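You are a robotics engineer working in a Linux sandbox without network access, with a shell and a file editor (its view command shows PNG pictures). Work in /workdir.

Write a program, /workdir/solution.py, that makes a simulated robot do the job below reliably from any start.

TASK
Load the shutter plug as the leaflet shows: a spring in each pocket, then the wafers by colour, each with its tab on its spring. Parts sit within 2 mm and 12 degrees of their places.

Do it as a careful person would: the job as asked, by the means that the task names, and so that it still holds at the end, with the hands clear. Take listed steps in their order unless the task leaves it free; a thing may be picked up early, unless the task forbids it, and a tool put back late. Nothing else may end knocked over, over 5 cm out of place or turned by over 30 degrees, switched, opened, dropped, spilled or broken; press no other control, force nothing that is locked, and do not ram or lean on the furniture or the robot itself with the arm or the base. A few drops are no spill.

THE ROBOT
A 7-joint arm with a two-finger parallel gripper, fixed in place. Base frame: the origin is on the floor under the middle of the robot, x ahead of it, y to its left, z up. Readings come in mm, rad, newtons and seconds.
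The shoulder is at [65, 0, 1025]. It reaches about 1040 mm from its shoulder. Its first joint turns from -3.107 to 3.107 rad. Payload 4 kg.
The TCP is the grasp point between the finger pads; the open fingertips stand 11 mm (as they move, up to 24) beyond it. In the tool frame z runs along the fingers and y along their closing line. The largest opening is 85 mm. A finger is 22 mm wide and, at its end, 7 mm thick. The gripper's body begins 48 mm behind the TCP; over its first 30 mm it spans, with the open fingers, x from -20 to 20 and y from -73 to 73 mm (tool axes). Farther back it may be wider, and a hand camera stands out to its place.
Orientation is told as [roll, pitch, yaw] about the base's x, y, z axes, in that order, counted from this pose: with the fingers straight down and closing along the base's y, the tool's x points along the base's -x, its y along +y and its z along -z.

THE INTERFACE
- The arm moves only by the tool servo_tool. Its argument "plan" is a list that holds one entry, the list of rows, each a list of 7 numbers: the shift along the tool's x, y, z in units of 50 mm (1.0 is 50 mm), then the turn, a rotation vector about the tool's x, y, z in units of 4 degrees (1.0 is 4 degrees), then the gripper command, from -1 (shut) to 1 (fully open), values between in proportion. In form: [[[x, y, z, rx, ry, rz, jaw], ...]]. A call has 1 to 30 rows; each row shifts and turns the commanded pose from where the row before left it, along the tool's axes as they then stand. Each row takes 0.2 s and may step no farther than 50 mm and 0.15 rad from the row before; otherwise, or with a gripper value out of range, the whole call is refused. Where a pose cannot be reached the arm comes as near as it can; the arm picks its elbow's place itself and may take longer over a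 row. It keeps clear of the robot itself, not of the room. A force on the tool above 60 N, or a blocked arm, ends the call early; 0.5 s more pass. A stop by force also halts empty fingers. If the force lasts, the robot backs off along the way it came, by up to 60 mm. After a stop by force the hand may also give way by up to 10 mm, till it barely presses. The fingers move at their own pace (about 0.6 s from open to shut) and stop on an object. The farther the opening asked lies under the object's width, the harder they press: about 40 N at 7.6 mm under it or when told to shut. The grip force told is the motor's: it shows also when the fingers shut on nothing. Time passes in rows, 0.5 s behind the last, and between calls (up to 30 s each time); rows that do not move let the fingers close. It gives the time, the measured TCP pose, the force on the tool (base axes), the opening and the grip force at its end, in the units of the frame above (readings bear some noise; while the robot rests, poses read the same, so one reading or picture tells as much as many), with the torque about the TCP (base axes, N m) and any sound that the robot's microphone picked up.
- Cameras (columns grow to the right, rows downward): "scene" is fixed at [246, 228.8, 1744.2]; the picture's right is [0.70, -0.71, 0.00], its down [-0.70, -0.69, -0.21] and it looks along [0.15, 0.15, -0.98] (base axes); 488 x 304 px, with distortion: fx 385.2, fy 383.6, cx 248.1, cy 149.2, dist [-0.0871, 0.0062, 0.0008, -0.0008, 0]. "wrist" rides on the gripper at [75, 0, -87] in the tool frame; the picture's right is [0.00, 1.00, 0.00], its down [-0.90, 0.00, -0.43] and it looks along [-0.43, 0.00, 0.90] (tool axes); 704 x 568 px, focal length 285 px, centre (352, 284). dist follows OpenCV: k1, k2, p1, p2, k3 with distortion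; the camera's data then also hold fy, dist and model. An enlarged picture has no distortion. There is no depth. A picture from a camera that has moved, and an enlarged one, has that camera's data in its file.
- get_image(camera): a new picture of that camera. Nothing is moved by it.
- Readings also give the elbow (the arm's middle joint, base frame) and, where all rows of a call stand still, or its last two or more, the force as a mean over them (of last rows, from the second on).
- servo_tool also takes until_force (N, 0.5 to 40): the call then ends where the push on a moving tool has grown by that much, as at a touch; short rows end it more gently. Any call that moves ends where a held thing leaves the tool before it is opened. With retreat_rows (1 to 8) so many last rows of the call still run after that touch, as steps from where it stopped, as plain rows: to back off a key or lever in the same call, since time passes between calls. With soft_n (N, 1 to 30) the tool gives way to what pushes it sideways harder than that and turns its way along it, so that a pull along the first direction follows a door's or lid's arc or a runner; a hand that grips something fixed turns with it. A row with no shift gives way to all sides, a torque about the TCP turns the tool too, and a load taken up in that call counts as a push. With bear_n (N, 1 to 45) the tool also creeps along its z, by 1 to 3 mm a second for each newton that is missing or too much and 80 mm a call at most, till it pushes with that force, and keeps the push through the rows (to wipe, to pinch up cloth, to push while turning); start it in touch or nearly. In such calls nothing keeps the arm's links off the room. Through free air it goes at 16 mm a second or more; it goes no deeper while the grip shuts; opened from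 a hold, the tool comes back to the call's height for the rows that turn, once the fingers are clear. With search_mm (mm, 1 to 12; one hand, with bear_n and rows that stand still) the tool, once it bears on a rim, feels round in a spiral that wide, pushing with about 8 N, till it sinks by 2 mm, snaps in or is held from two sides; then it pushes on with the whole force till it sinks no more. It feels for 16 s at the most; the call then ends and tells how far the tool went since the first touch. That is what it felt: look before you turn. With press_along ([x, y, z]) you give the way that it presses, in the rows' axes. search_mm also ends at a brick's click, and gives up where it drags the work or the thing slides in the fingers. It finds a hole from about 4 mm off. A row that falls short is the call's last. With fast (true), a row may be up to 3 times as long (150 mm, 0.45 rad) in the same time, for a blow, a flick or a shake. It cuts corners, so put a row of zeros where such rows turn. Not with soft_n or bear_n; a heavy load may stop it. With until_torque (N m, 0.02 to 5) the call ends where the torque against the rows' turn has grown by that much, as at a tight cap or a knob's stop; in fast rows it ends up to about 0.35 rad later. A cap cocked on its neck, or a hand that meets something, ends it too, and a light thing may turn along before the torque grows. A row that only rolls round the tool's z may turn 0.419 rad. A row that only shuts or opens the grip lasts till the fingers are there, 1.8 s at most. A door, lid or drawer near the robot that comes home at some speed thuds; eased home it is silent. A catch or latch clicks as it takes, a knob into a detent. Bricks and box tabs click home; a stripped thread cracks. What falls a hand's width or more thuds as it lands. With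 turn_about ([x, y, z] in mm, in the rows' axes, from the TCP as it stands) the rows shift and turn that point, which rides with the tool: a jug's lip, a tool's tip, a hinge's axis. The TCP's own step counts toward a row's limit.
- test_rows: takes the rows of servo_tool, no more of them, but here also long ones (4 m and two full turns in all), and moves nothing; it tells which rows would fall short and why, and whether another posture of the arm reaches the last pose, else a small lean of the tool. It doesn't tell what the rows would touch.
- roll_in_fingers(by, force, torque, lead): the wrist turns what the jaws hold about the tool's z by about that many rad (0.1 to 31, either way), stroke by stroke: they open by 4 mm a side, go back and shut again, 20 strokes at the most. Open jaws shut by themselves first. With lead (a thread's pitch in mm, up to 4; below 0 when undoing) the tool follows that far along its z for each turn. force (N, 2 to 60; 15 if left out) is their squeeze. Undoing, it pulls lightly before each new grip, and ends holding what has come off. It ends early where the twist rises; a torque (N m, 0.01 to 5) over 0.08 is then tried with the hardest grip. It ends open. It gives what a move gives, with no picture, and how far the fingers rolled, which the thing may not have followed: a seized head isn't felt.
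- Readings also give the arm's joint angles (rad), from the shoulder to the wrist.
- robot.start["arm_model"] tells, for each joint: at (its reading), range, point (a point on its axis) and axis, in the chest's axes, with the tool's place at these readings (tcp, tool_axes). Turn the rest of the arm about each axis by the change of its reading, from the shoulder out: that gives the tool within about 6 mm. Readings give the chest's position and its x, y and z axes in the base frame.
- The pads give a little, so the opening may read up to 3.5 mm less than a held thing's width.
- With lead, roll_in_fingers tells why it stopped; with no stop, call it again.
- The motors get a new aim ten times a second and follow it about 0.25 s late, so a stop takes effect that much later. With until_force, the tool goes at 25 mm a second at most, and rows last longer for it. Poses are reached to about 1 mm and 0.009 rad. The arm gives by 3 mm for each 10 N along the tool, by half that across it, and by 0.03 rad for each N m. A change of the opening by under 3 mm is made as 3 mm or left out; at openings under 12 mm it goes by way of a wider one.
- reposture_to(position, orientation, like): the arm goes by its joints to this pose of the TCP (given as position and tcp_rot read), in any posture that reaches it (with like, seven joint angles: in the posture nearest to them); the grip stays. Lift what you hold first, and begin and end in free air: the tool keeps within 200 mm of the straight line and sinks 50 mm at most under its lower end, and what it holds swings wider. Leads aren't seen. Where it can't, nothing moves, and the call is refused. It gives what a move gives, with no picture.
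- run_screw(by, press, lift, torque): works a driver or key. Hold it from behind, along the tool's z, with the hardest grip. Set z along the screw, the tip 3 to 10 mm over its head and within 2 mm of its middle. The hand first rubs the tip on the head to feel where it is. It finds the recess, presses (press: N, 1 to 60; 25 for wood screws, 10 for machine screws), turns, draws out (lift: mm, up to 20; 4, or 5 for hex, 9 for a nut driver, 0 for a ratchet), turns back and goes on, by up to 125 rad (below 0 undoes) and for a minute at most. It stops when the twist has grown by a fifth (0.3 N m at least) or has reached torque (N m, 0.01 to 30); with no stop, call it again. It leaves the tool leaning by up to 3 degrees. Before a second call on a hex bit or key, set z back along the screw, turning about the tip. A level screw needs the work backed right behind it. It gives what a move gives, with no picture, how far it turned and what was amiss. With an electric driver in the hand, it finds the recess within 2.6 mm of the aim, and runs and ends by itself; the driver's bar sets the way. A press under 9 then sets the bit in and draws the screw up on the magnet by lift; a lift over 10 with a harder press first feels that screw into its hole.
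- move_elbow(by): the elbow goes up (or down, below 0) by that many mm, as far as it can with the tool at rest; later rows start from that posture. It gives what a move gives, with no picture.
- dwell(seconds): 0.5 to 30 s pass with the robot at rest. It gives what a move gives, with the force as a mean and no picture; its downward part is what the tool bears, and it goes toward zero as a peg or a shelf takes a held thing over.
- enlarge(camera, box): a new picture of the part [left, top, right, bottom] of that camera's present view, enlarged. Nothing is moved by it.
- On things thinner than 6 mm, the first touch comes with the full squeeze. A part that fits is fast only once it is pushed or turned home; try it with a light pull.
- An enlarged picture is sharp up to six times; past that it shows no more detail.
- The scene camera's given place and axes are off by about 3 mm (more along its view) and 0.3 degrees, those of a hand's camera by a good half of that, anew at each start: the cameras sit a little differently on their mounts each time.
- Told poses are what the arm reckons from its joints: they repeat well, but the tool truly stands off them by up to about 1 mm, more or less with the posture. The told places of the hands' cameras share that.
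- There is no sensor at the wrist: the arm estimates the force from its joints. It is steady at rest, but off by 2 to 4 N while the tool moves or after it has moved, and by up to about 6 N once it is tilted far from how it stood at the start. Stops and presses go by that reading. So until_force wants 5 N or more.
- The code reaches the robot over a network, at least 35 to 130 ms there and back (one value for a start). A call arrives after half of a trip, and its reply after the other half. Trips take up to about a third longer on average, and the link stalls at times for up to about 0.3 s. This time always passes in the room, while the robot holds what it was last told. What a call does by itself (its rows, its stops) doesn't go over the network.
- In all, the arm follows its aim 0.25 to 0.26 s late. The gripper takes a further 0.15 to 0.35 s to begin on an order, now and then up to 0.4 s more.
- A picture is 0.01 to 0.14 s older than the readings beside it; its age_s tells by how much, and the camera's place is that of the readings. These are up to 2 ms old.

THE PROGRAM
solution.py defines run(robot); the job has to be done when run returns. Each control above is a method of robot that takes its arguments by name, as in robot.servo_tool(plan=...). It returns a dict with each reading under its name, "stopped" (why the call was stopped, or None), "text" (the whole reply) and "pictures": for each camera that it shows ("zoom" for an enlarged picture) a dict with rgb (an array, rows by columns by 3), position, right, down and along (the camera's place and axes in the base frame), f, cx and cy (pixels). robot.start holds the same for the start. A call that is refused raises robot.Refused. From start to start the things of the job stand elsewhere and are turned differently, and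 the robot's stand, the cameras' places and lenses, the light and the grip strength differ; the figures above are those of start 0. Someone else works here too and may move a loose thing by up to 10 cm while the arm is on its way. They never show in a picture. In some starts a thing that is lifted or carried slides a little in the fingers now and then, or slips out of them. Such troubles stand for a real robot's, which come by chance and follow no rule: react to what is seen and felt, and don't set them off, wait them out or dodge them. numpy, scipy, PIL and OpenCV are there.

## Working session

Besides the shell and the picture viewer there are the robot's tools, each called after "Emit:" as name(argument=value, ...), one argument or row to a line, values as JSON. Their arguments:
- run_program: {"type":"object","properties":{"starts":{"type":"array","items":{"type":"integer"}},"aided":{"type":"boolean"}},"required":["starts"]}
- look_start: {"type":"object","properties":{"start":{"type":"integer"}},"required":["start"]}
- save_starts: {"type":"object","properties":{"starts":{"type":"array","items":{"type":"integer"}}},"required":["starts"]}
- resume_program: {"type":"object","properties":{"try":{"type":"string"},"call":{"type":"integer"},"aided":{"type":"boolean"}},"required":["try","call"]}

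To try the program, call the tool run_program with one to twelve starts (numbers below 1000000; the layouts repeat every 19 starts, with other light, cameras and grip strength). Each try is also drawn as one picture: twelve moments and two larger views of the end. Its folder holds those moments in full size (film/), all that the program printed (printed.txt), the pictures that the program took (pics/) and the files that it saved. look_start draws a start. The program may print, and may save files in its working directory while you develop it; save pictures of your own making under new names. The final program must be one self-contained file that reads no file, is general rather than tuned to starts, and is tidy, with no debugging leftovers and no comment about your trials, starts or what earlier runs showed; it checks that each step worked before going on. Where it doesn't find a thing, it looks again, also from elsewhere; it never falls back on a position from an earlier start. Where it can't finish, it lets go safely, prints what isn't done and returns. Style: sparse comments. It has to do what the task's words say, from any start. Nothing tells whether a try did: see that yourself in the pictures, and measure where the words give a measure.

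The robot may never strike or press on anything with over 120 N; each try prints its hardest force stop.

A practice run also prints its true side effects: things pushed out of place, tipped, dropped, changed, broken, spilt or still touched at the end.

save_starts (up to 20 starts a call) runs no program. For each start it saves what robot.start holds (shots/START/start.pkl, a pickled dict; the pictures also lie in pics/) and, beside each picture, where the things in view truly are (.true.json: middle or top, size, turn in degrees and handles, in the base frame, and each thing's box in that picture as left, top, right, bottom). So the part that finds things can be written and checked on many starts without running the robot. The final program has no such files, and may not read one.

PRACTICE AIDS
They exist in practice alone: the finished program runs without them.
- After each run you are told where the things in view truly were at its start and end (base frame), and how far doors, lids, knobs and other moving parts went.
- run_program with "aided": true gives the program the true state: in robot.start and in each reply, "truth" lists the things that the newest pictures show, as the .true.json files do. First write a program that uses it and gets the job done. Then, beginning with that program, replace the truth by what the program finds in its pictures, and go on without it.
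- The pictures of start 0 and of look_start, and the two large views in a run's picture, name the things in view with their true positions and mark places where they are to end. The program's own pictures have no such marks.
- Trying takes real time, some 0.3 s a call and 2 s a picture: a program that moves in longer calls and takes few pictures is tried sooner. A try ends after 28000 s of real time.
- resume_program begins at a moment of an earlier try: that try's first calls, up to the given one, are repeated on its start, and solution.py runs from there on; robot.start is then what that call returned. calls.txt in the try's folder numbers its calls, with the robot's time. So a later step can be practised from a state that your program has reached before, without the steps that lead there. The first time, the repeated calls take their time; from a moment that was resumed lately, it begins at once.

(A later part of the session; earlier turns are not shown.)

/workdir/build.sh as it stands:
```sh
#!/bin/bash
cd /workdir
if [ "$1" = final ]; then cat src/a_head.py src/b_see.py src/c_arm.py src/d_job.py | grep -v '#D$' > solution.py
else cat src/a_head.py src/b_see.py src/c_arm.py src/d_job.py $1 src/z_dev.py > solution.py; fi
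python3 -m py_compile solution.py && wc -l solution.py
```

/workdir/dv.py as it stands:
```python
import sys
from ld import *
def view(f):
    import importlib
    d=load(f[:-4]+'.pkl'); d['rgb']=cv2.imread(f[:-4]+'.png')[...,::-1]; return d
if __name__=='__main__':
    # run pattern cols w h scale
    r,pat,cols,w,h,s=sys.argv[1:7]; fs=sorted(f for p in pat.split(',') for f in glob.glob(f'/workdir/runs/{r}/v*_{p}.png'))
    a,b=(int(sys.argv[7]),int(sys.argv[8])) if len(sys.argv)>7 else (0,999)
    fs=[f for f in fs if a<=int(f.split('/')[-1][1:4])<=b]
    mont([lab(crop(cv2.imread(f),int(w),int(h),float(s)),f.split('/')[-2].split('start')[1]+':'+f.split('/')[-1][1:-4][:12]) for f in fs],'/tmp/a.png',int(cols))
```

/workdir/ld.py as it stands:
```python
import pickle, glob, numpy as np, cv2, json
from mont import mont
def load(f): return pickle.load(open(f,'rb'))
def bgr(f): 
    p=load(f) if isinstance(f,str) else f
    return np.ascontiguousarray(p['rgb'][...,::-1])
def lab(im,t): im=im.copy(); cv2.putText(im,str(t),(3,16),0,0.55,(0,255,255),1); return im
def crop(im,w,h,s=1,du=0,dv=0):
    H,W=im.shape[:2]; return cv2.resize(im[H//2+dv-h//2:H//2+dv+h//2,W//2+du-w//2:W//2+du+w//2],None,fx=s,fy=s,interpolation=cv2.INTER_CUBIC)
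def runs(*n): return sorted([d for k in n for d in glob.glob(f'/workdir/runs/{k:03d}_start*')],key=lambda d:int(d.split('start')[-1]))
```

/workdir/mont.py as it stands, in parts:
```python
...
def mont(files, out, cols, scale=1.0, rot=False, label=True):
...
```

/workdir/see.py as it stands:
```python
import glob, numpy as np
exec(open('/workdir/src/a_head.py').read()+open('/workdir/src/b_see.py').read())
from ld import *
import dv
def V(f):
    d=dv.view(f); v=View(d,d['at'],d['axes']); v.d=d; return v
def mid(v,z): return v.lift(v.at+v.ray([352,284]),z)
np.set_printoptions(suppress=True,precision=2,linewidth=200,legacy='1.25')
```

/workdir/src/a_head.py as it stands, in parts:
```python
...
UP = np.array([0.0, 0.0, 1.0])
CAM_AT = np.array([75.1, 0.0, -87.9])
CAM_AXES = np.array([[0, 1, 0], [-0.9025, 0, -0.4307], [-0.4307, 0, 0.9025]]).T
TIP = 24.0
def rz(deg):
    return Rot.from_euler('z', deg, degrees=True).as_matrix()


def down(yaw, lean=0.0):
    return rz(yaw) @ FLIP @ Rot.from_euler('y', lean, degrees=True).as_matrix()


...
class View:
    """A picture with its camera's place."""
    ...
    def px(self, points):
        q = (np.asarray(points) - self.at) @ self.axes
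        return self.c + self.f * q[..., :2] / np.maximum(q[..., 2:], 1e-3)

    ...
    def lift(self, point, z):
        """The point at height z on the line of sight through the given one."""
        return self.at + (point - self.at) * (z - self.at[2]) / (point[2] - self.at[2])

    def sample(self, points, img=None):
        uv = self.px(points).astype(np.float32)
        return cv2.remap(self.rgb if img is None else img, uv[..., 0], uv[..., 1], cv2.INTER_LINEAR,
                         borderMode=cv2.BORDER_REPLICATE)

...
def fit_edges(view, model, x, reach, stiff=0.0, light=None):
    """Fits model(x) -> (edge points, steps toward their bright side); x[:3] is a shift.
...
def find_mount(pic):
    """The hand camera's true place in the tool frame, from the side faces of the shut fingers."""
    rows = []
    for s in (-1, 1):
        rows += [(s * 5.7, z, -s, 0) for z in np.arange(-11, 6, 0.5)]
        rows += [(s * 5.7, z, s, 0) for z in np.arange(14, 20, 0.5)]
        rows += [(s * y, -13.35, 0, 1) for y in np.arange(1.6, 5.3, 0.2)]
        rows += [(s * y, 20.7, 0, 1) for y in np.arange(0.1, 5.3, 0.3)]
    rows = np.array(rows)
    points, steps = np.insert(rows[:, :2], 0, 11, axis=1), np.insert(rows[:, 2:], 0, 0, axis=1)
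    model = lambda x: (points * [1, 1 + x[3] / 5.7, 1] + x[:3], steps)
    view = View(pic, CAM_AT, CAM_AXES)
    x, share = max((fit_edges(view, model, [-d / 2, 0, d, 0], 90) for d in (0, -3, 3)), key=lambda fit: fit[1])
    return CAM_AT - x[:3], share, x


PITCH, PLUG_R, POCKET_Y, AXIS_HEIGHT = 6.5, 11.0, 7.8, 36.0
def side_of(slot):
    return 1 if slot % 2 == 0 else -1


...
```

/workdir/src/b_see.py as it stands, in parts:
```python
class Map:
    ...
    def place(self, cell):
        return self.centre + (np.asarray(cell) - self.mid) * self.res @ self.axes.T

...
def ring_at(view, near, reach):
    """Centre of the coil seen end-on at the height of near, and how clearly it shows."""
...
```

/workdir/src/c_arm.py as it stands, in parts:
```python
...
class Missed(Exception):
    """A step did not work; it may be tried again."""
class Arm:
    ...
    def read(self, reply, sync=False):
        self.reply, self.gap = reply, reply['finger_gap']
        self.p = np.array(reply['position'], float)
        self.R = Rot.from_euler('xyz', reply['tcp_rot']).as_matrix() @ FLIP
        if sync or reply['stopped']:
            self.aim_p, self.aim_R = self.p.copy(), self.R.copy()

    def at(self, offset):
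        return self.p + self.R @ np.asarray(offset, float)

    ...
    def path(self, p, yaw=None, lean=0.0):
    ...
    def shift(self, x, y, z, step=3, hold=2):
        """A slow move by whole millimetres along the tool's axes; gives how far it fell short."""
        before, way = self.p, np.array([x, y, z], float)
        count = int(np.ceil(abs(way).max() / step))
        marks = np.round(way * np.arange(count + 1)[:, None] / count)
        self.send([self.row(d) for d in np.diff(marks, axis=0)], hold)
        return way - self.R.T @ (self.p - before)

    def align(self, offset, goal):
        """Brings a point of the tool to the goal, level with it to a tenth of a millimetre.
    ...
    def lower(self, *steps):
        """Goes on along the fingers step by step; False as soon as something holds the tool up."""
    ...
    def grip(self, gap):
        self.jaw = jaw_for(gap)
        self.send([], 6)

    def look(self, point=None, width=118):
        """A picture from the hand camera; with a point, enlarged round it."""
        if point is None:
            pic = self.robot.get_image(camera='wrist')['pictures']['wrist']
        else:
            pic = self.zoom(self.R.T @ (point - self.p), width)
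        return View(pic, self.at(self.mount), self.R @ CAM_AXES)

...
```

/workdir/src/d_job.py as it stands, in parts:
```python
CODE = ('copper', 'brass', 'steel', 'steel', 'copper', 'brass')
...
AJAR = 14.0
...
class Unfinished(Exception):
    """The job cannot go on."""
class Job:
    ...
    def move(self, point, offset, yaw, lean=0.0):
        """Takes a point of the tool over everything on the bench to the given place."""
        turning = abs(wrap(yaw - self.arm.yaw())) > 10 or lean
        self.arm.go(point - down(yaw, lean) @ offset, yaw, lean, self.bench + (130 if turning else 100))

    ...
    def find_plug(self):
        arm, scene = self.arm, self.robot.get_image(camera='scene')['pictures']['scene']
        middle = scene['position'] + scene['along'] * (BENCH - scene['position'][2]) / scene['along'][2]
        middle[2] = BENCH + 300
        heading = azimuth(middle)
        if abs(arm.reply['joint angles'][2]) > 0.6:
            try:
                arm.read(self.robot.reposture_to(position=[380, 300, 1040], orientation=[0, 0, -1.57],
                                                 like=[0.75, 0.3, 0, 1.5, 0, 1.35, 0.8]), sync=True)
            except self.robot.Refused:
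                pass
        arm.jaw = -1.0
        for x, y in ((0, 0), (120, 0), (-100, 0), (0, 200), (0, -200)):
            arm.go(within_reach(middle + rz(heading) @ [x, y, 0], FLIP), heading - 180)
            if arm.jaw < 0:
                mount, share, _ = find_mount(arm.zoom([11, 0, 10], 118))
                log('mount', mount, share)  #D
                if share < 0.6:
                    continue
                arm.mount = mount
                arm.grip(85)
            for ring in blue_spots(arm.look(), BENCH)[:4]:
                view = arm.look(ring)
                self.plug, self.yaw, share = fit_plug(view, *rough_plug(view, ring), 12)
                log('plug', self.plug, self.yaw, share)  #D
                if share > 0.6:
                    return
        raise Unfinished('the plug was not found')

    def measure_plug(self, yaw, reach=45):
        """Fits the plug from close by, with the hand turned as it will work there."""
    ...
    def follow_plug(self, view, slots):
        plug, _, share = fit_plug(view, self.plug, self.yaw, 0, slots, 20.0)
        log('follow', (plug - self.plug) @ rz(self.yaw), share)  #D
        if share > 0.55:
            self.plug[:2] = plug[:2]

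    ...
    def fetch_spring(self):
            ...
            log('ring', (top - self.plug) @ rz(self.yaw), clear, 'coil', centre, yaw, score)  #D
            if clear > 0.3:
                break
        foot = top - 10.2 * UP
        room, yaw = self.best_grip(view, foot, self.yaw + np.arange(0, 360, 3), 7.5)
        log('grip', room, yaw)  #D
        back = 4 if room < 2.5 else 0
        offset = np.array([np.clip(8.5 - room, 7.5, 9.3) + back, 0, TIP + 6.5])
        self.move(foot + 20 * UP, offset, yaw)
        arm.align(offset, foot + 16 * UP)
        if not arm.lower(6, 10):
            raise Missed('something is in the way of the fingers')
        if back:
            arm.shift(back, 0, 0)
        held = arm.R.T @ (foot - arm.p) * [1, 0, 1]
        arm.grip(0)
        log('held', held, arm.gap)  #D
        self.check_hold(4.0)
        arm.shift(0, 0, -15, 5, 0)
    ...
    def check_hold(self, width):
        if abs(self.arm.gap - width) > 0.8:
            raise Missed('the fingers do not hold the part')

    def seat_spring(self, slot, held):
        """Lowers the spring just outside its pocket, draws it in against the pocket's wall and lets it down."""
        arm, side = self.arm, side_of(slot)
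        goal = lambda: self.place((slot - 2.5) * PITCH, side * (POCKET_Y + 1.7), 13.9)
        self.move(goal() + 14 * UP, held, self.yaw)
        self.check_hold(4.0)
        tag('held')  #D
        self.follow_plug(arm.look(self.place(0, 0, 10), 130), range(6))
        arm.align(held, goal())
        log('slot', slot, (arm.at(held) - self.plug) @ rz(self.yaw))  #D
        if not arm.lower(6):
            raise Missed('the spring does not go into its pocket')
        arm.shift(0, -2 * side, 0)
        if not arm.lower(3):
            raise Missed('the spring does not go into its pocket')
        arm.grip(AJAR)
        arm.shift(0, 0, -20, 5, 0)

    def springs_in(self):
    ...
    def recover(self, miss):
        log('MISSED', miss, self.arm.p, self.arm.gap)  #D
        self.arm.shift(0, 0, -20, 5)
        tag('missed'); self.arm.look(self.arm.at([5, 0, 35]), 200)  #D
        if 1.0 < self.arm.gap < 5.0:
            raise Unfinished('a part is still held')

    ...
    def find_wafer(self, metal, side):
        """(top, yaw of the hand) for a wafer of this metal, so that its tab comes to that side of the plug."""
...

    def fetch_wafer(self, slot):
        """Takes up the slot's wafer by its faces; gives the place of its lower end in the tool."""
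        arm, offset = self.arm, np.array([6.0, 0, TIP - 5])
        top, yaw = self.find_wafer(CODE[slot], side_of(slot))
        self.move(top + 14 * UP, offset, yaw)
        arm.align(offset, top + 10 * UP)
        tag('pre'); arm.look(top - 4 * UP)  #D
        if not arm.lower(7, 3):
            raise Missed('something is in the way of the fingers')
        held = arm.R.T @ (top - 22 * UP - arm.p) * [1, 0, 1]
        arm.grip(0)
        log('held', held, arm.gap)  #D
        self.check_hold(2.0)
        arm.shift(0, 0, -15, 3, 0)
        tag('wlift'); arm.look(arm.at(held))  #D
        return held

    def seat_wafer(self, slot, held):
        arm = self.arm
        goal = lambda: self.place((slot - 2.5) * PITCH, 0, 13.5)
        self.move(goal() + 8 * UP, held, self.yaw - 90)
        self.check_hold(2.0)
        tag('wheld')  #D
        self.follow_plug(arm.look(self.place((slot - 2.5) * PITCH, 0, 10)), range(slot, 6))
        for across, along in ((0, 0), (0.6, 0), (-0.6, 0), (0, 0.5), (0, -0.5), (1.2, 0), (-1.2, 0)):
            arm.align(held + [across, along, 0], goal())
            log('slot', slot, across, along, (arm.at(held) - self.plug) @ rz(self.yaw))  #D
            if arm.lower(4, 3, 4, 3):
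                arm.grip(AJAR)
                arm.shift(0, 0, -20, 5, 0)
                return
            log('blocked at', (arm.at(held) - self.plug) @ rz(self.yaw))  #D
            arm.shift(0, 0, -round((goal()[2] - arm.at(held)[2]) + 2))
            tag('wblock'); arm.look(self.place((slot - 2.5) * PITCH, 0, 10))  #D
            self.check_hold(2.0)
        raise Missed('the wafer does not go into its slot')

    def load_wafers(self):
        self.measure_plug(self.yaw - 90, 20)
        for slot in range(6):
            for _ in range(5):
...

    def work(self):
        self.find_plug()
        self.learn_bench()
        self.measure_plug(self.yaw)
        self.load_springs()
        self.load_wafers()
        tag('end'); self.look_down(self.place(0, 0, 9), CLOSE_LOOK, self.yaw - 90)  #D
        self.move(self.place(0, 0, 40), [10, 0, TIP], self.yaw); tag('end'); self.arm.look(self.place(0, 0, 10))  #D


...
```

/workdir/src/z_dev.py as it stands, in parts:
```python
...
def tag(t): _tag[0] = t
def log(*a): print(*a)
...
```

View /tmp/a.png

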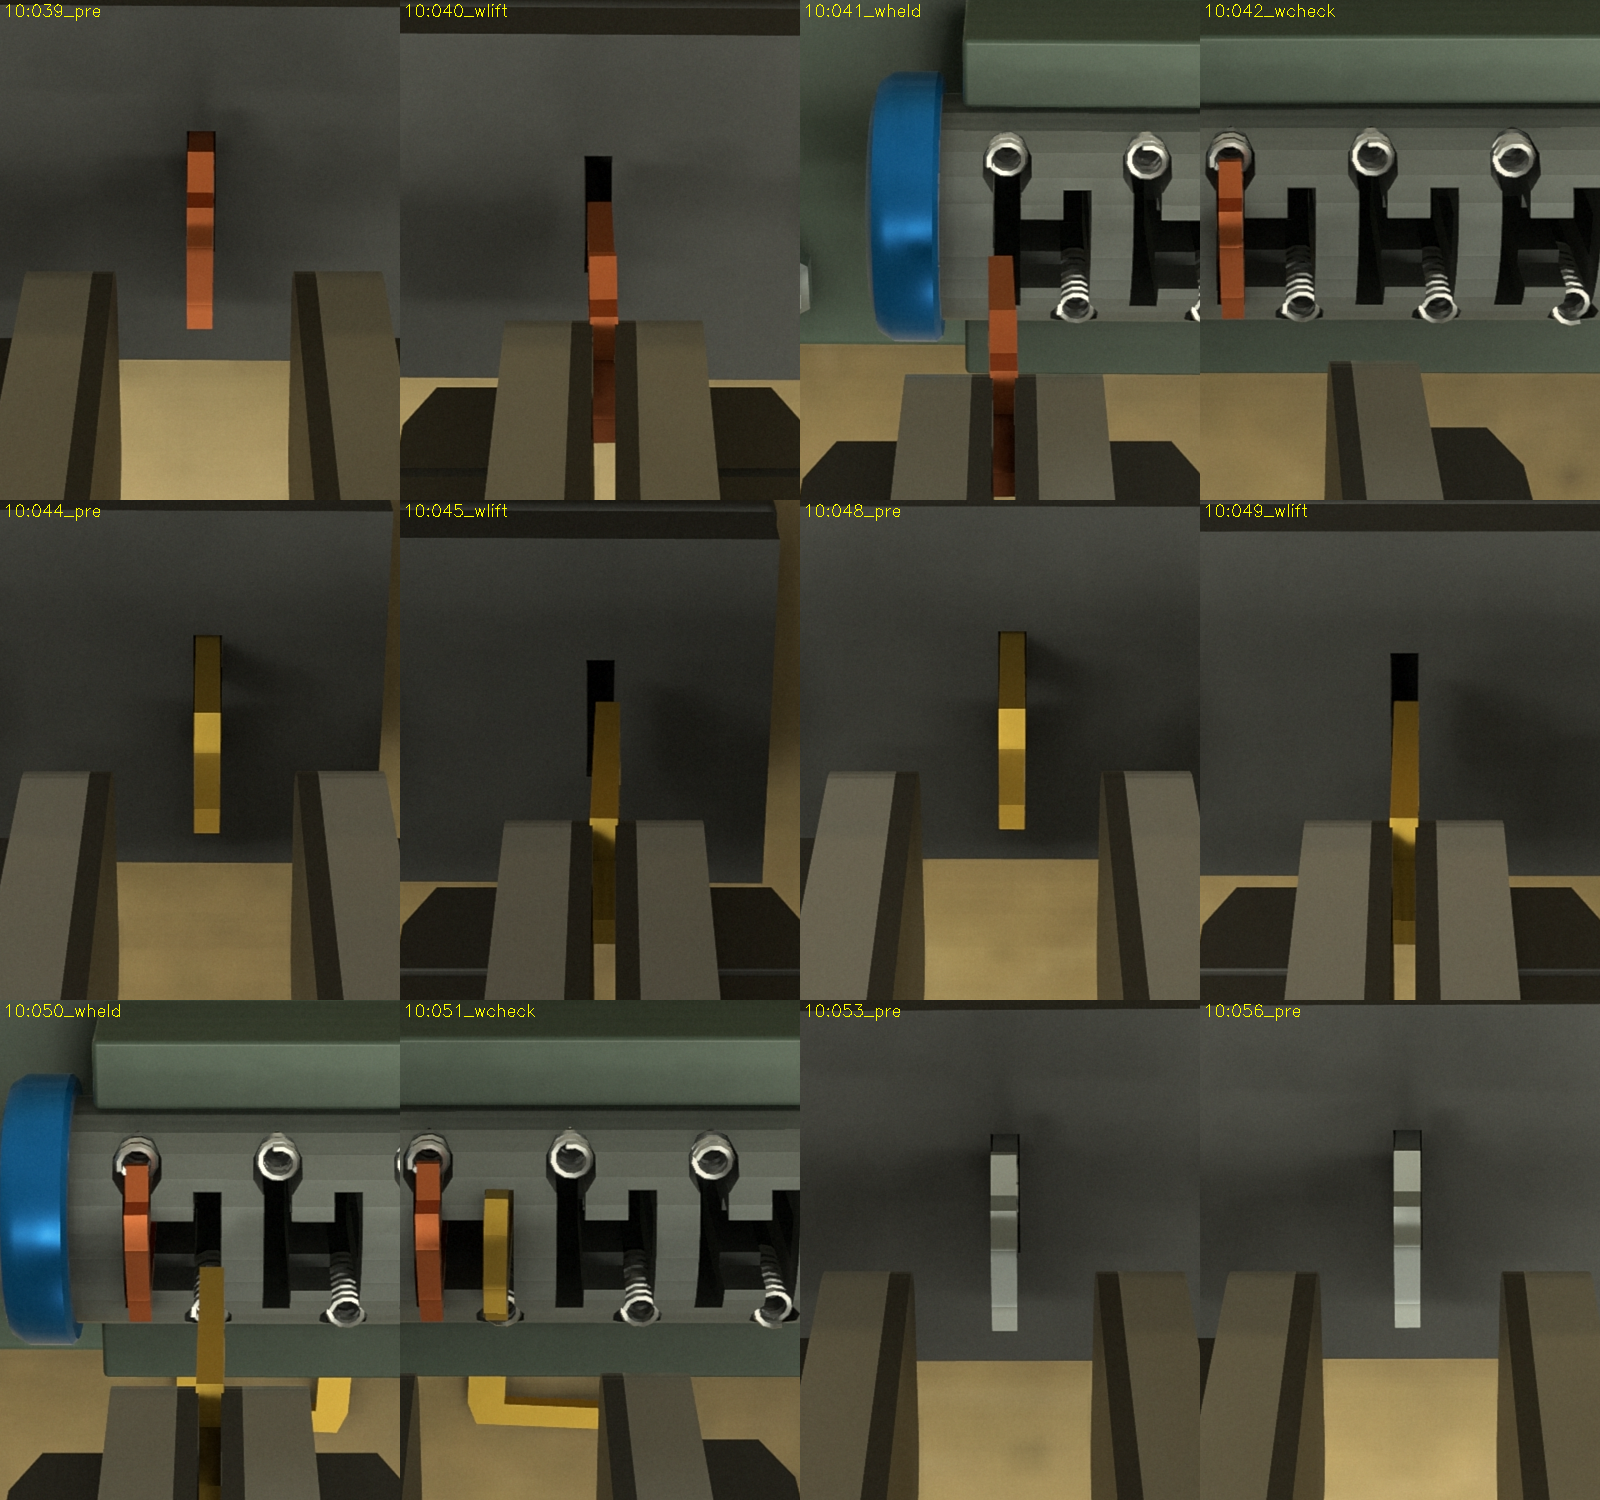

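```bash
cd /workdir; cat > /tmp/t.py <<'E'
import sys; sys.path.insert(0,'/workdir')
from see import *
ims=[]
for r in ('023_start12','023_start8','023_start13'):
    f=glob.glob(f'/workdir/runs/{r}/v*_fing0.png')[0]; d=dv.view(f)
    m,s,x=find_mount(d); print(r,m,s,x,d['mount'],d['gap'])
    im=cv2.imread(f); v=View(d,m,CAM_AXES)
    for sg in (-1,1):
        for z in np.arange(-11,20,1.):
            cv2.circle(im,tuple(int(round(u)) for u in v.px([11,sg*(5.7+x[3]),z])),1,(0,0,255),-1)
        for y in np.arange(0,5.3,.5):
            for z in (-13.35,20.7): cv2.circle(im,tuple(int(round(u)) for u in v.px([11,sg*y,z])),1,(0,255,0),-1)
    ims.append(crop(im,400,560,1.3))
mont(ims,'/tmp/a.png',3)
E
python3 /tmp/t.py; grep mount runs/02*/log.txt; ls runs/023_start12/pics | head
```

```text
023_start12 [ 75.3    0.88 -87.22] 0.7048192771084337 [-0.2  -0.88 -0.68  0.07] [ 72.53   0.84 -84.03] 0.0
023_start8 [ 75.9   -1.95 -86.84] 0.9518072289156626 [-0.8   1.95 -1.06  0.03] [ 75.93  -1.94 -86.88] 0.0
023_start13 [ 74.83   0.65 -88.27] 1.0 [ 0.27 -0.65  0.37 -0.03] [ 74.82   0.66 -88.26] 0.0
runs/020_start10/log.txt:mount [ 75.9   -0.15 -89.72] 0.9036144578313253
runs/021_start10/log.txt:mount [ 75.9   -0.15 -89.72] 0.9096385542168675
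runs/021_start8/log.txt:mount [ 75.94  -1.94 -86.88] 0.9578313253012049
runs/022_start10/log.txt:mount [ 75.89  -0.15 -89.71] 0.9096385542168675
runs/022_start12/log.txt:mount [ 73.08   0.84 -84.67] 0.7469879518072289
runs/023_start10/log.txt:mount [ 75.89  -0.15 -89.71] 0.9096385542168675
runs/023_start12/log.txt:mount [ 72.53   0.84 -84.03] 0.6686746987951807
runs/023_start13/log.txt:mount [ 74.82   0.66 -88.26] 1.0
runs/023_start8/log.txt:mount [ 75.93  -1.94 -86.88] 0.9578313253012049
000_scene.json
000_scene.png
000_wrist.json
000_wrist.png
001_wrist.json
001_wrist.png
002_scene.json
002_scene.png
004_zoom.json
004_zoom.png
```

View /tmp/a.png

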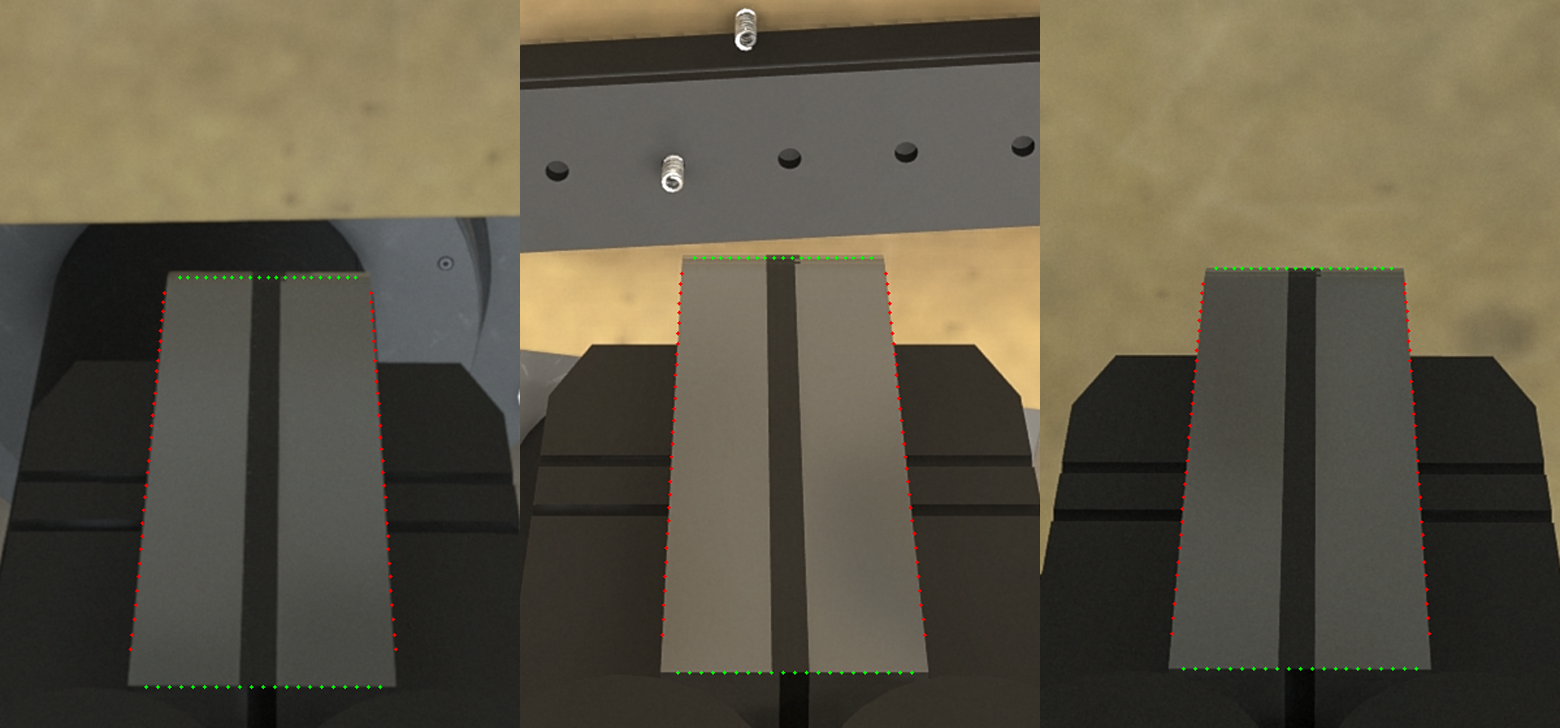

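```bash
cd /workdir; ls runs/016_start10 runs/017_start11 | head -80; cat > /tmp/t.py <<'E'
import sys; sys.path.insert(0,'/workdir')
from see import *
def find_mount2(pic):
    rows = []
    for s in (-1, 1):
        rows += [(s * 5.7, z, -s, 0) for z in np.arange(-11, 6, 0.5)]
        rows += [(s * y, -13.35, 0, 1) for y in np.arange(1.6, 5.3, 0.2)]
        rows += [(s * y, 20.7, 0, 1) for y in np.arange(0.02, 0.5, 0.025)]
    rows = np.array(rows)
    points, steps = np.insert(rows[:, :2], 0, 11, axis=1), np.insert(rows[:, 2:], 0, 0, axis=1)
    model = lambda x: (points * [1, 1 + x[3] / 5.7, 1] + x[:3], steps)
    view = View(pic, CAM_AT, CAM_AXES)
    x, share = max((fit_edges(view, model, [-d / 2, 0, d, 0], 90) for d in (0, -3, 3)), key=lambda fit: fit[1])
    return CAM_AT - x[:3], share, x
for d in runs(16,17):
    p=load(d+'/fing.pkl'); p=p.get('pic',p)
    if 'rgb' not in p: print(p.keys()); break
    a=find_mount(p); b=find_mount2(p); print(d[-8:],a[0],round(a[1],2),a[2][3].round(2),'|',b[0],round(b[1],2),b[2][3].round(2))
for r in ('023_start12','023_start8','023_start13','023_start10'):
    f=glob.glob(f'/workdir/runs/{r}/v*_fing0.png')[0]; p=dv.view(f)
    a=find_mount(p); b=find_mount2(p); print(r,a[0],round(a[1],2),a[2][3].round(2),'|',b[0],round(b[1],2),b[2][3].round(2))
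E
python3 /tmp/t.py
```

```text
runs/016_start10:
calls.txt
film
film.png
fing.pkl
log.txt
over.pkl
p135_0.pkl
p135_1.pkl
p45_0.pkl
p45_1.pkl
pics
printed.txt
s0.pkl
s1.pkl
s2.pkl
s3.pkl
s4.pkl
s5.pkl
scene.pkl
solution.py
t00.pkl
t01.pkl
t10.pkl
t11.pkl
t20.pkl
t21.pkl
t30.pkl
t31.pkl
truth.json
w0.pkl
w1.pkl
w2.pkl
w3.pkl
w4.pkl
w5.pkl

runs/017_start11:
calls.txt
film
film.png
fing.pkl
log.txt
over.pkl
p135_0.pkl
p135_1.pkl
p45_0.pkl
p45_1.pkl
pics
printed.txt
s0.pkl
s1.pkl
s2.pkl
s3.pkl
s4.pkl
s5.pkl
scene.pkl
solution.py
t00.pkl
t01.pkl
t10.pkl
t11.pkl
t20.pkl
t21.pkl
t30.pkl
t31.pkl
truth.json
w0.pkl
w1.pkl
w2.pkl
w3.pkl
w4.pkl
6_start2 [ 73.09   0.46 -87.8 ] 1.0 -0.03 | [ 73.07   0.45 -87.77] 1.0 -0.03
6_start8 [ 75.19  -1.92 -86.04] 1.0 -0.03 | [ 75.23  -1.92 -86.09] 1.0 -0.03
_start10 [ 75.94  -0.15 -89.78] 0.9 0.06 | [ 75.94  -0.14 -89.77] 1.0 0.05
_start11 [ 76.72  -1.79 -89.13] 1.0 0.0 | [ 76.77  -1.79 -89.19] 1.0 0.01
_start12 [ 74.57   0.87 -86.38] 0.93 -0.0 | [ 74.64   0.87 -86.47] 1.0 0.0
_start13 [ 74.85   0.65 -88.29] 1.0 -0.03 | [ 74.89   0.66 -88.34] 1.0 -0.02
_start14 [ 75.93   0.29 -87.27] 0.96 0.02 | [ 75.95   0.3  -87.3 ] 1.0 0.02
_start15 [ 75.05  -0.41 -89.81] 1.0 0.01 | [ 75.1   -0.41 -89.86] 1.0 0.02
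_start16 [ 74.08   0.22 -85.91] 1.0 -0.05 | [ 74.07   0.22 -85.89] 1.0 -0.05
_start17 [ 77.21   0.65 -88.07] 0.93 -0.01 | [ 77.26   0.64 -88.13] 1.0 -0.01
_start18 [ 75.37   0.31 -88.08] 1.0 -0.01 | [ 75.37   0.31 -88.08] 1.0 -0.01
023_start12 [ 75.3    0.88 -87.22] 0.7 0.07 | [ 76.39   0.9  -88.48] 1.0 0.17
023_start8 [ 75.9   -1.95 -86.84] 0.95 0.03 | [ 75.18  -1.92 -86.02] 1.0 -0.03
023_start13 [ 74.83   0.65 -88.27] 1.0 -0.03 | [ 74.85   0.66 -88.28] 1.0 -0.02
023_start10 [ 75.89  -0.16 -89.71] 0.9 0.04 | [ 75.91  -0.14 -89.73] 1.0 0.04
```

```bash
cd /workdir; ls shots/0 shots/0/pics; python3 - <<'E'
import json,glob
t=json.load(open(glob.glob('/workdir/shots/0/**/*scene*.true.json',recursive=True)[0]))
for o in (t if isinstance(t,list) else t.get('things',t)): print(o)
E
cat runs/020_start10/printed.txt | head -30; python3 dv.py 020_start10 over 2 704 568 1 58 70
```

```text
shots/0:
pics
start.pkl

shots/0/pics:
000_scene.json
000_scene.png
000_scene.true.json
000_wrist.json
000_wrist.png
000_wrist.true.json
```

View /tmp/a.png

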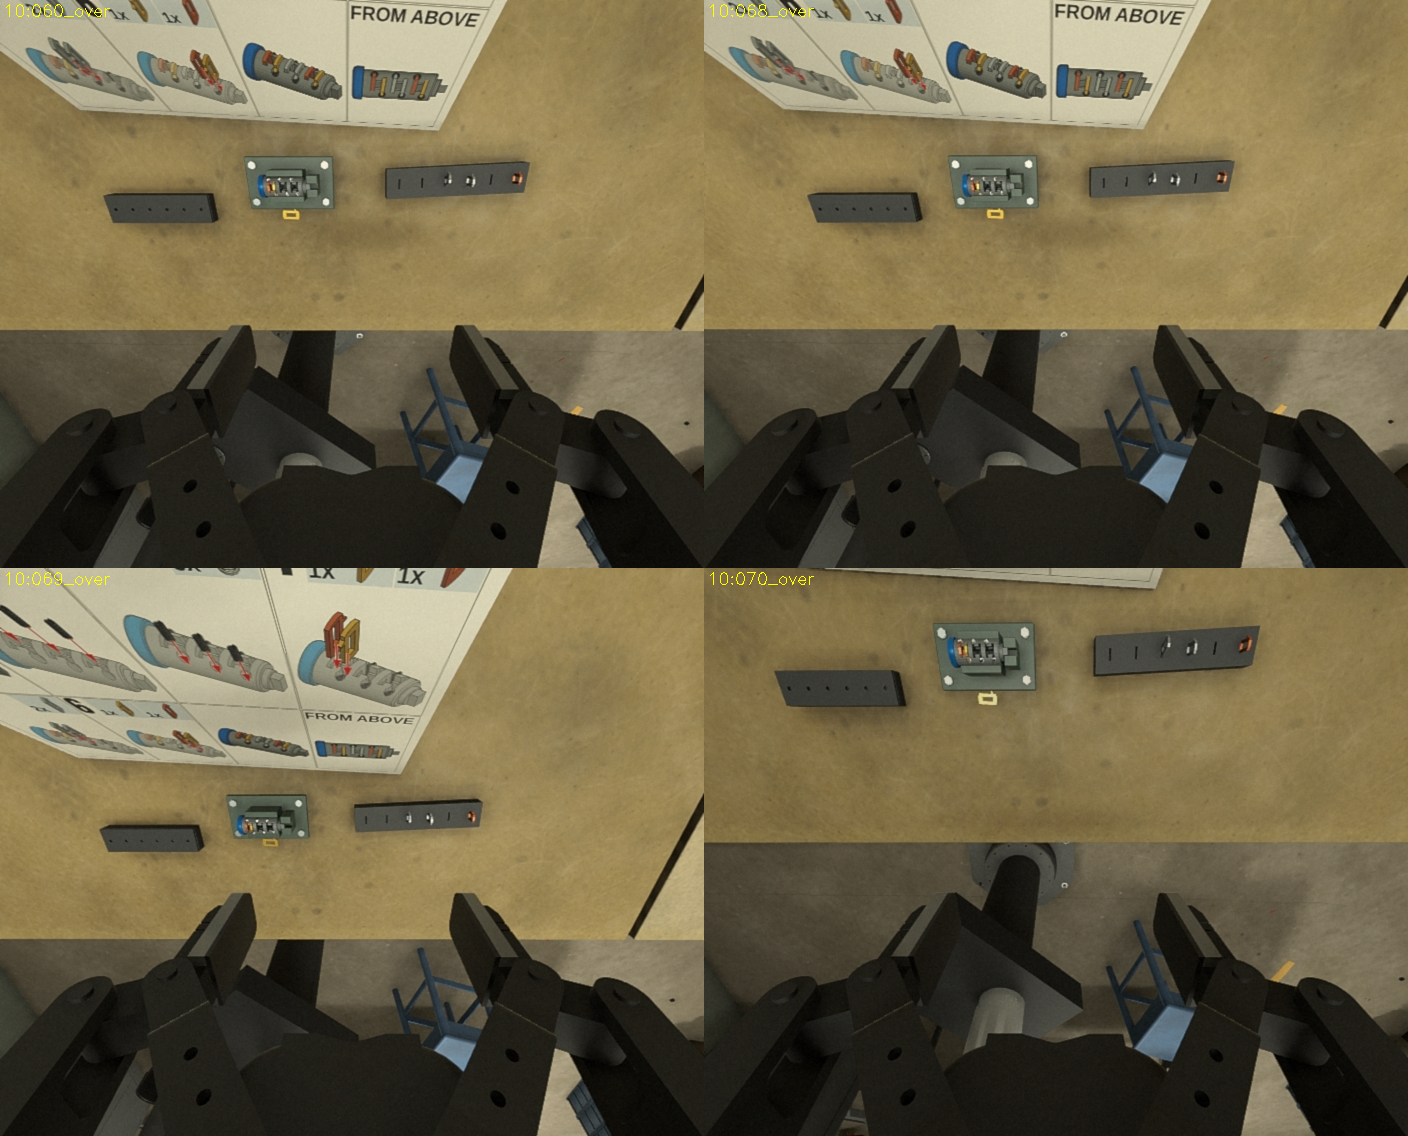

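```bash
cd /workdir; head -c 2500 shots/0/pics/000_scene.true.json; echo; head -c 1500 runs/017_start14/truth.json; cat runs/020_start10/printed.txt
```

```text
{"time_s": 0.0, "things": []}
[{"name": "copper wafer", "centre": [502.0, 188.0, 763.0], "size": [2.0, 14.0, 22.0], "yaw": -29.0, "tilt": 0, "foot_top_z": [752.0, 774.0]}, {"name": "steel wafer", "centre": [453.0, 215.0, 763.0], "size": [2.0, 14.0, 22.0], "yaw": -29.0, "tilt": 0, "foot_top_z": [752.0, 774.0]}, {"name": "steel wafer", "centre": [428.0, 229.0, 763.0], "size": [2.0, 14.0, 22.0], "yaw": -29.0, "tilt": 0, "foot_top_z": [752.0, 774.0]}, {"name": "copper wafer", "centre": [477.0, 202.0, 763.0], "size": [2.0, 14.0, 22.0], "yaw": -29.0, "tilt": 0, "foot_top_z": [752.0, 774.0]}, {"name": "shutter plug", "centre": [460.0, 354.0, 776.0], "size": [59.0, 26.0, 26.0], "yaw": -45.0, "tilt": 0, "foot_top_z": [763.0, 789.0]}, {"name": "wafer holder", "centre": [440.0, 221.0, 749.0], "size": [172.0, 36.0, 19.0], "yaw": -29.0, "tilt": 0, "foot_top_z": [740.0, 759.0]}, {"name": "spring holder", "centre": [319.0, 456.0, 750.0], "size": [132.0, 36.0, 20.0], "yaw": -45.0, "tilt": 0, "foot_top_z": [740.0, 759.0]}, {"name": "leaflet", "centre": [584.0, 556.0, 873.0], "size": [420.0, 193.0, 265.0], "yaw": -43.0, "tilt": 0, "foot_top_z": [740.0, 1005.0]}, {"name": "wafer spring", "centre": [231.0, 501.0, 746.0], "size": [4.0, 4.0, 11.0], "yaw": -148.0, "tilt": 0, "foot_top_z": [740.0, 751.0]}, {"name": "wafer spring", "centre": [260.0, 467.0, 742.0], "size": [4.0, 4.0, 11.0], "yaw": -24.0, "tilt": 90, "foot_top_z": [739.0, 744.0]}, {"name": "wafer spring", "centre": [344.0, 393.0, 746.0], "size": [4.0, 4.0, 11.0], "
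```

```bash
cd /workdir; cat > /tmp/t.py <<'E'
import sys; sys.path.insert(0,'/workdir')
from see import *
tops={39:[675.27, 216.36, 774.96],44:[591.8 , 291.86, 774.95],48:[612.83, 272.81, 774.95],53:[634.01, 254.51, 774.95],56:[654.38, 235.32, 774.95]}
for n,top in tops.items():
    v=V(f'/workdir/runs/020_start10/v{n:03d}_pre.png'); R=v.d['R']; top=np.array(top)
    xs=np.arange(-12,20,0.02); P=top+xs[:,None]*R[:,0]
    prof=np.mean([v.sample((P+k*R[:,1])[None]).max(2)[0] for k in (-.4,0,.4)],0)
    g=gaussian_filter1d(np.log(prof+12),5,order=1)*50
    pk=[(round(xs[i],2),round(g[i],1)) for i in range(1,len(g)-1) if abs(g[i])>0.3 and abs(g[i])>abs(g[i-1]) and abs(g[i])>=abs(g[i+1])]
    c=R.T@(v.at-top); print(n,'cam',c,'slope',c[0]/-c[2],pk)
E
python3 /tmp/t.py; python3 dv.py 020_start10 missed 3 704 568 0.7
```

```text
39 cam [  69.69   -0.21 -118.08] slope 0.5901755843173537 [(-7.86, -2.4), (-4.92, 2.7), (2.5, -0.5), (2.9, -0.5), (4.76, 0.7), (6.34, -1.9), (7.68, 1.7), (11.28, -3.1), (12.8, -0.4), (13.06, 0.8)]
44 cam [  69.86   -0.36 -118.47] slope 0.589700231001436 [(-8.22, -2.8), (-5.38, 3.9), (-3.02, -0.9), (2.2, 1.0), (5.88, -3.2), (12.46, -1.2), (12.74, 0.6)]
48 cam [  69.76    0.02 -118.17] slope 0.5903116939620023 [(-7.76, -2.7), (-4.92, 4.3), (-2.56, -0.9), (2.62, 1.1), (6.3, -3.1), (12.82, -1.1), (13.08, 1.1)]
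53 cam [  69.93   -0.08 -118.67] slope 0.5892942689387661 [(-8.1, -2.2), (-5.22, 2.7), (-2.92, 0.4), (-2.66, -0.3), (2.06, -0.4), (2.54, -1.0), (5.44, 0.9), (6.0, -2.1), (7.36, 1.8), (10.94, -2.8), (12.26, -0.4), (12.78, 0.9)]
56 cam [  69.86    0.12 -118.28] slope 0.5906242377064158 [(-7.72, -2.2), (-4.74, 2.6), (-2.46, 0.4), (-2.18, -0.3), (2.58, -0.4), (3.04, -1.0), (4.88, 0.7), (6.52, -2.3), (7.86, 2.2), (11.44, -4.0), (12.72, -0.3), (13.22, 1.2)]
```

View /tmp/a.png

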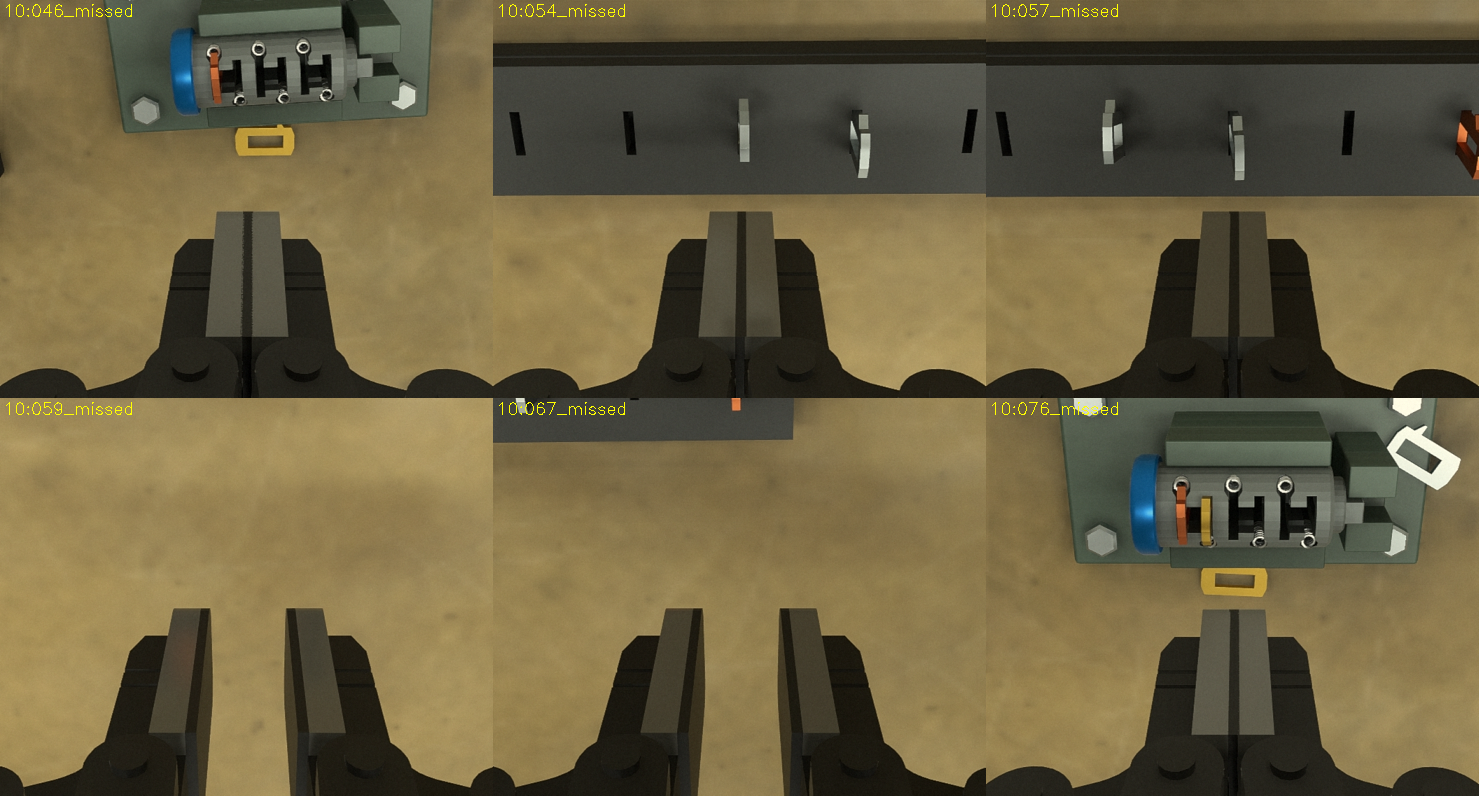

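```bash
cd /workdir; python3 - <<'E'
import re
def sub(f,a,b,n=1):
    s=open(f).read(); assert s.count(a)>=1,(f,a); open(f,'w').write(s.replace(a,b,n))
sub('src/a_head.py',"rows += [(s * y, 20.7, 0, 1) for y in np.arange(0.1, 5.3, 0.3)]","rows += [(s * y, 20.7, 0, 1) for y in np.arange(0.02, 0.5, 0.025)]")
sub('src/a_head.py',"return CAM_AT - x[:3], share, x","return CAM_AT - x[:3], share")
sub('src/d_job.py',"mount, share, _ = find_mount","mount, share = find_mount")
sub('src/d_job.py',"if share < 0.6:\n                    continue","if share < 0.9:\n                    continue")
sub('src/d_job.py',"((0, 0), (120, 0), (-100, 0), (0, 200), (0, -200))","((70, 0), (120, 60), (120, -60), (-100, 0), (0, 200), (0, -200))")
open('src/b_see.py','a').write('''

def wafer_from_side(view, top, R, reach):
    """Fits a standing wafer seen edge-on, R's x pointing to the camera; gives its top's middle and the share."""
    rows = [(x, s, 0.3, 0, -s) for s in (-1, 1) for x in np.arange(-5, 5.1, 0.5)]
    rows = np.array(rows + [(s * 5.7, y, 1.2, -s, 0) for s in (-1, 1) for y in np.arange(-0.6, 0.61, 0.06)])
    points, steps = rows[:, :3] @ R.T, rows[:, 3:] @ R[:, :2].T
    found, share = fit_edges(view, lambda x: (points + view.lift(x, top[2]), steps), top, reach, 0.01, view.rgb.max(2))
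    return view.lift(found, top[2]), share
''')
s=open('src/d_job.py').read()
a=s.index("    def fetch_wafer"); b=s.index("    def work(self)")
s=s[:a]+'''    def fetch_wafer(self, slot):
        """Takes up the slot's wafer deep by its faces; gives the place of its lower end in the tool."""
        arm, offset = self.arm, np.array([4.0, 0, TIP - 12])
        top, yaw = self.find_wafer(CODE[slot], side_of(slot))
        self.move(top + 21 * UP, offset, yaw)
        tag('pre')  #D
        seen, share = wafer_from_side(arm.look(top), top, arm.R, 24)
        log('side', (seen - top) @ arm.R, share)  #D
        if share < 0.5:
            self.rack = None
            raise Missed('the wafer is not where it was')
        arm.align(offset, seen + 16 * UP)
        if not arm.lower(8, 8):
            raise Missed('something is in the way of the fingers')
        held = arm.R.T @ (seen - 22 * UP - arm.p) * [1, 0, 1]
        arm.grip(0)
        log('held', held, arm.gap)  #D
        self.check_hold(2.0)
        arm.shift(0, 0, -15, 3, 0)
        return held

    def seat_wafer(self, slot, held):
        """Sets the wafer's end into its slot, as far as the fingers clear the others, and lets it down."""
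        arm = self.arm
        goal = lambda: self.place((slot - 2.5) * PITCH, 0, 17.5)
        self.move(goal() + 8 * UP, held, self.yaw - 90)
        self.check_hold(2.0)
        tag('wheld')  #D
        self.follow_plug(arm.look(self.place((slot - 2.5) * PITCH, 0, 10)), range(slot, 6))
        for across, along in ((0, 0), (0.6, 0), (-0.6, 0), (0, 0.5), (0, -0.5), (1.2, 0), (-1.2, 0)):
            arm.align(held + [across, along, 0], goal())
            log('slot', slot, across, along, (arm.at(held) - self.plug) @ rz(self.yaw))  #D
            if arm.lower(4, 3, 3, 3):
                log('release', (arm.at(held) - self.plug) @ rz(self.yaw))  #D
                tag('wrel'); arm.look(self.place((slot - 2.5) * PITCH, 0, 10))  #D
                arm.grip(AJAR)
                arm.shift(0, 0, -20, 5)
                return
            log('blocked at', (arm.at(held) - self.plug) @ rz(self.yaw))  #D
            arm.shift(0, 0, -round((goal()[2] - arm.at(held)[2]) + 2))
            tag('wblock'); arm.look(self.place((slot - 2.5) * PITCH, 0, 10))  #D
            self.check_hold(2.0)
        raise Missed('the wafer does not go into its slot')

    def load_wafers(self):
        self.measure_plug(self.yaw - 90, 20)
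        for slot in range(6):
            for _ in range(5):
                try:
                    self.seat_wafer(slot, self.fetch_wafer(slot))
                    top = self.place((slot - 2.5) * PITCH, 0, 13)
                    tag('wcheck')  #D
                    seen, share = wafer_from_side(self.arm.look(top), top, self.arm.R, 0)
                    log('seated', (seen - top) @ self.arm.R, share)  #D
                    break
                except Missed as miss:
                    self.recover(miss)
            else:
                raise Unfinished(f'wafer {slot + 1} is not in its slot')

'''+s[b:]
open('src/d_job.py','w').write(s)
sub('src/d_job.py',"""        self.move(foot + 20 * UP, offset, yaw)
""","""        self.move(foot + 20 * UP, offset, yaw)
        tag('spre'); seen, clear = ring_at(arm.look(top), top, 3); log('side', (seen - top) @ arm.R, clear)  #D
""")
sub('src/d_job.py',"""        arm.align(held, goal())
        log('slot', slot, (arm.at(held) - self.plug) @ rz(self.yaw))  #D
        if not arm.lower(6):
            raise Missed('the spring does not go into its pocket')
        arm.shift(0, -2 * side, 0)
        if not arm.lower(3):
            raise Missed('the spring does not go into its pocket')
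        arm.grip(AJAR)
        arm.shift(0, 0, -20, 5, 0)
""","""        for along in (0, 0.6, -0.6, 1.2, -1.2):
            arm.align(held + [along, 0, 0], goal())
            log('slot', slot, along, (arm.at(held) - self.plug) @ rz(self.yaw))  #D
            if arm.lower(6):
                arm.shift(0, -2 * side, 0)
                if arm.lower(3):
                    arm.grip(AJAR)
                    arm.shift(0, 0, -20, 5, 0)
                    return
            log('blocked at', (arm.at(held) - self.plug) @ rz(self.yaw))  #D
            tag('sblock'); arm.look(self.place(0, 0, 10), 130)  #D
            arm.shift(0, 0, -round(goal()[2] - arm.at(held)[2] + 2))
            self.check_hold(4.0)
        raise Missed('the spring does not go into its pocket')
""")
E
./build.sh; cat > /tmp/t.py <<'E'
import sys; sys.path.insert(0,'/workdir')
from see import *
tops={39:[675.27, 216.36, 774.96],44:[591.8 , 291.86, 774.95],48:[612.83, 272.81, 774.95],53:[634.01, 254.51, 774.95],56:[654.38, 235.32, 774.95],74:[636.77, 256.6 , 774.97]}
for n,top in tops.items():
    v=V(f'/workdir/runs/020_start10/v{n:03d}_pre.png'); R=v.d['R']; top=np.array(top)
    for d in ([0,0,0],[1,-1,0]):
        s,sh=wafer_from_side(v,top+R@d,R,24); print(n,(s-top)@R,sh)
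E
python3 /tmp/t.py
```

```text
923 solution.py
39 [ 0.02 -0.27  0.  ] 0.8095238095238095
39 [ 0.02 -0.27 -0.  ] 0.8095238095238095
44 [-0.46  0.27  0.  ] 0.75
44 [-0.46  0.15  0.  ] 0.75
48 [-0.02  0.44 -0.  ] 0.75
48 [-0.02  0.44 -0.  ] 0.75
53 [-0.32  0.29 -0.  ] 0.8571428571428571
53 [-0.31  0.29 -0.01] 0.8571428571428571
56 [0.19 0.26 0.  ] 0.8690476190476191
56 [0.19 0.26 0.  ] 0.8690476190476191
74 [-0.33  0.16  0.  ] 0.7142857142857143
74 [-0.34  0.16  0.01] 0.7142857142857143
```

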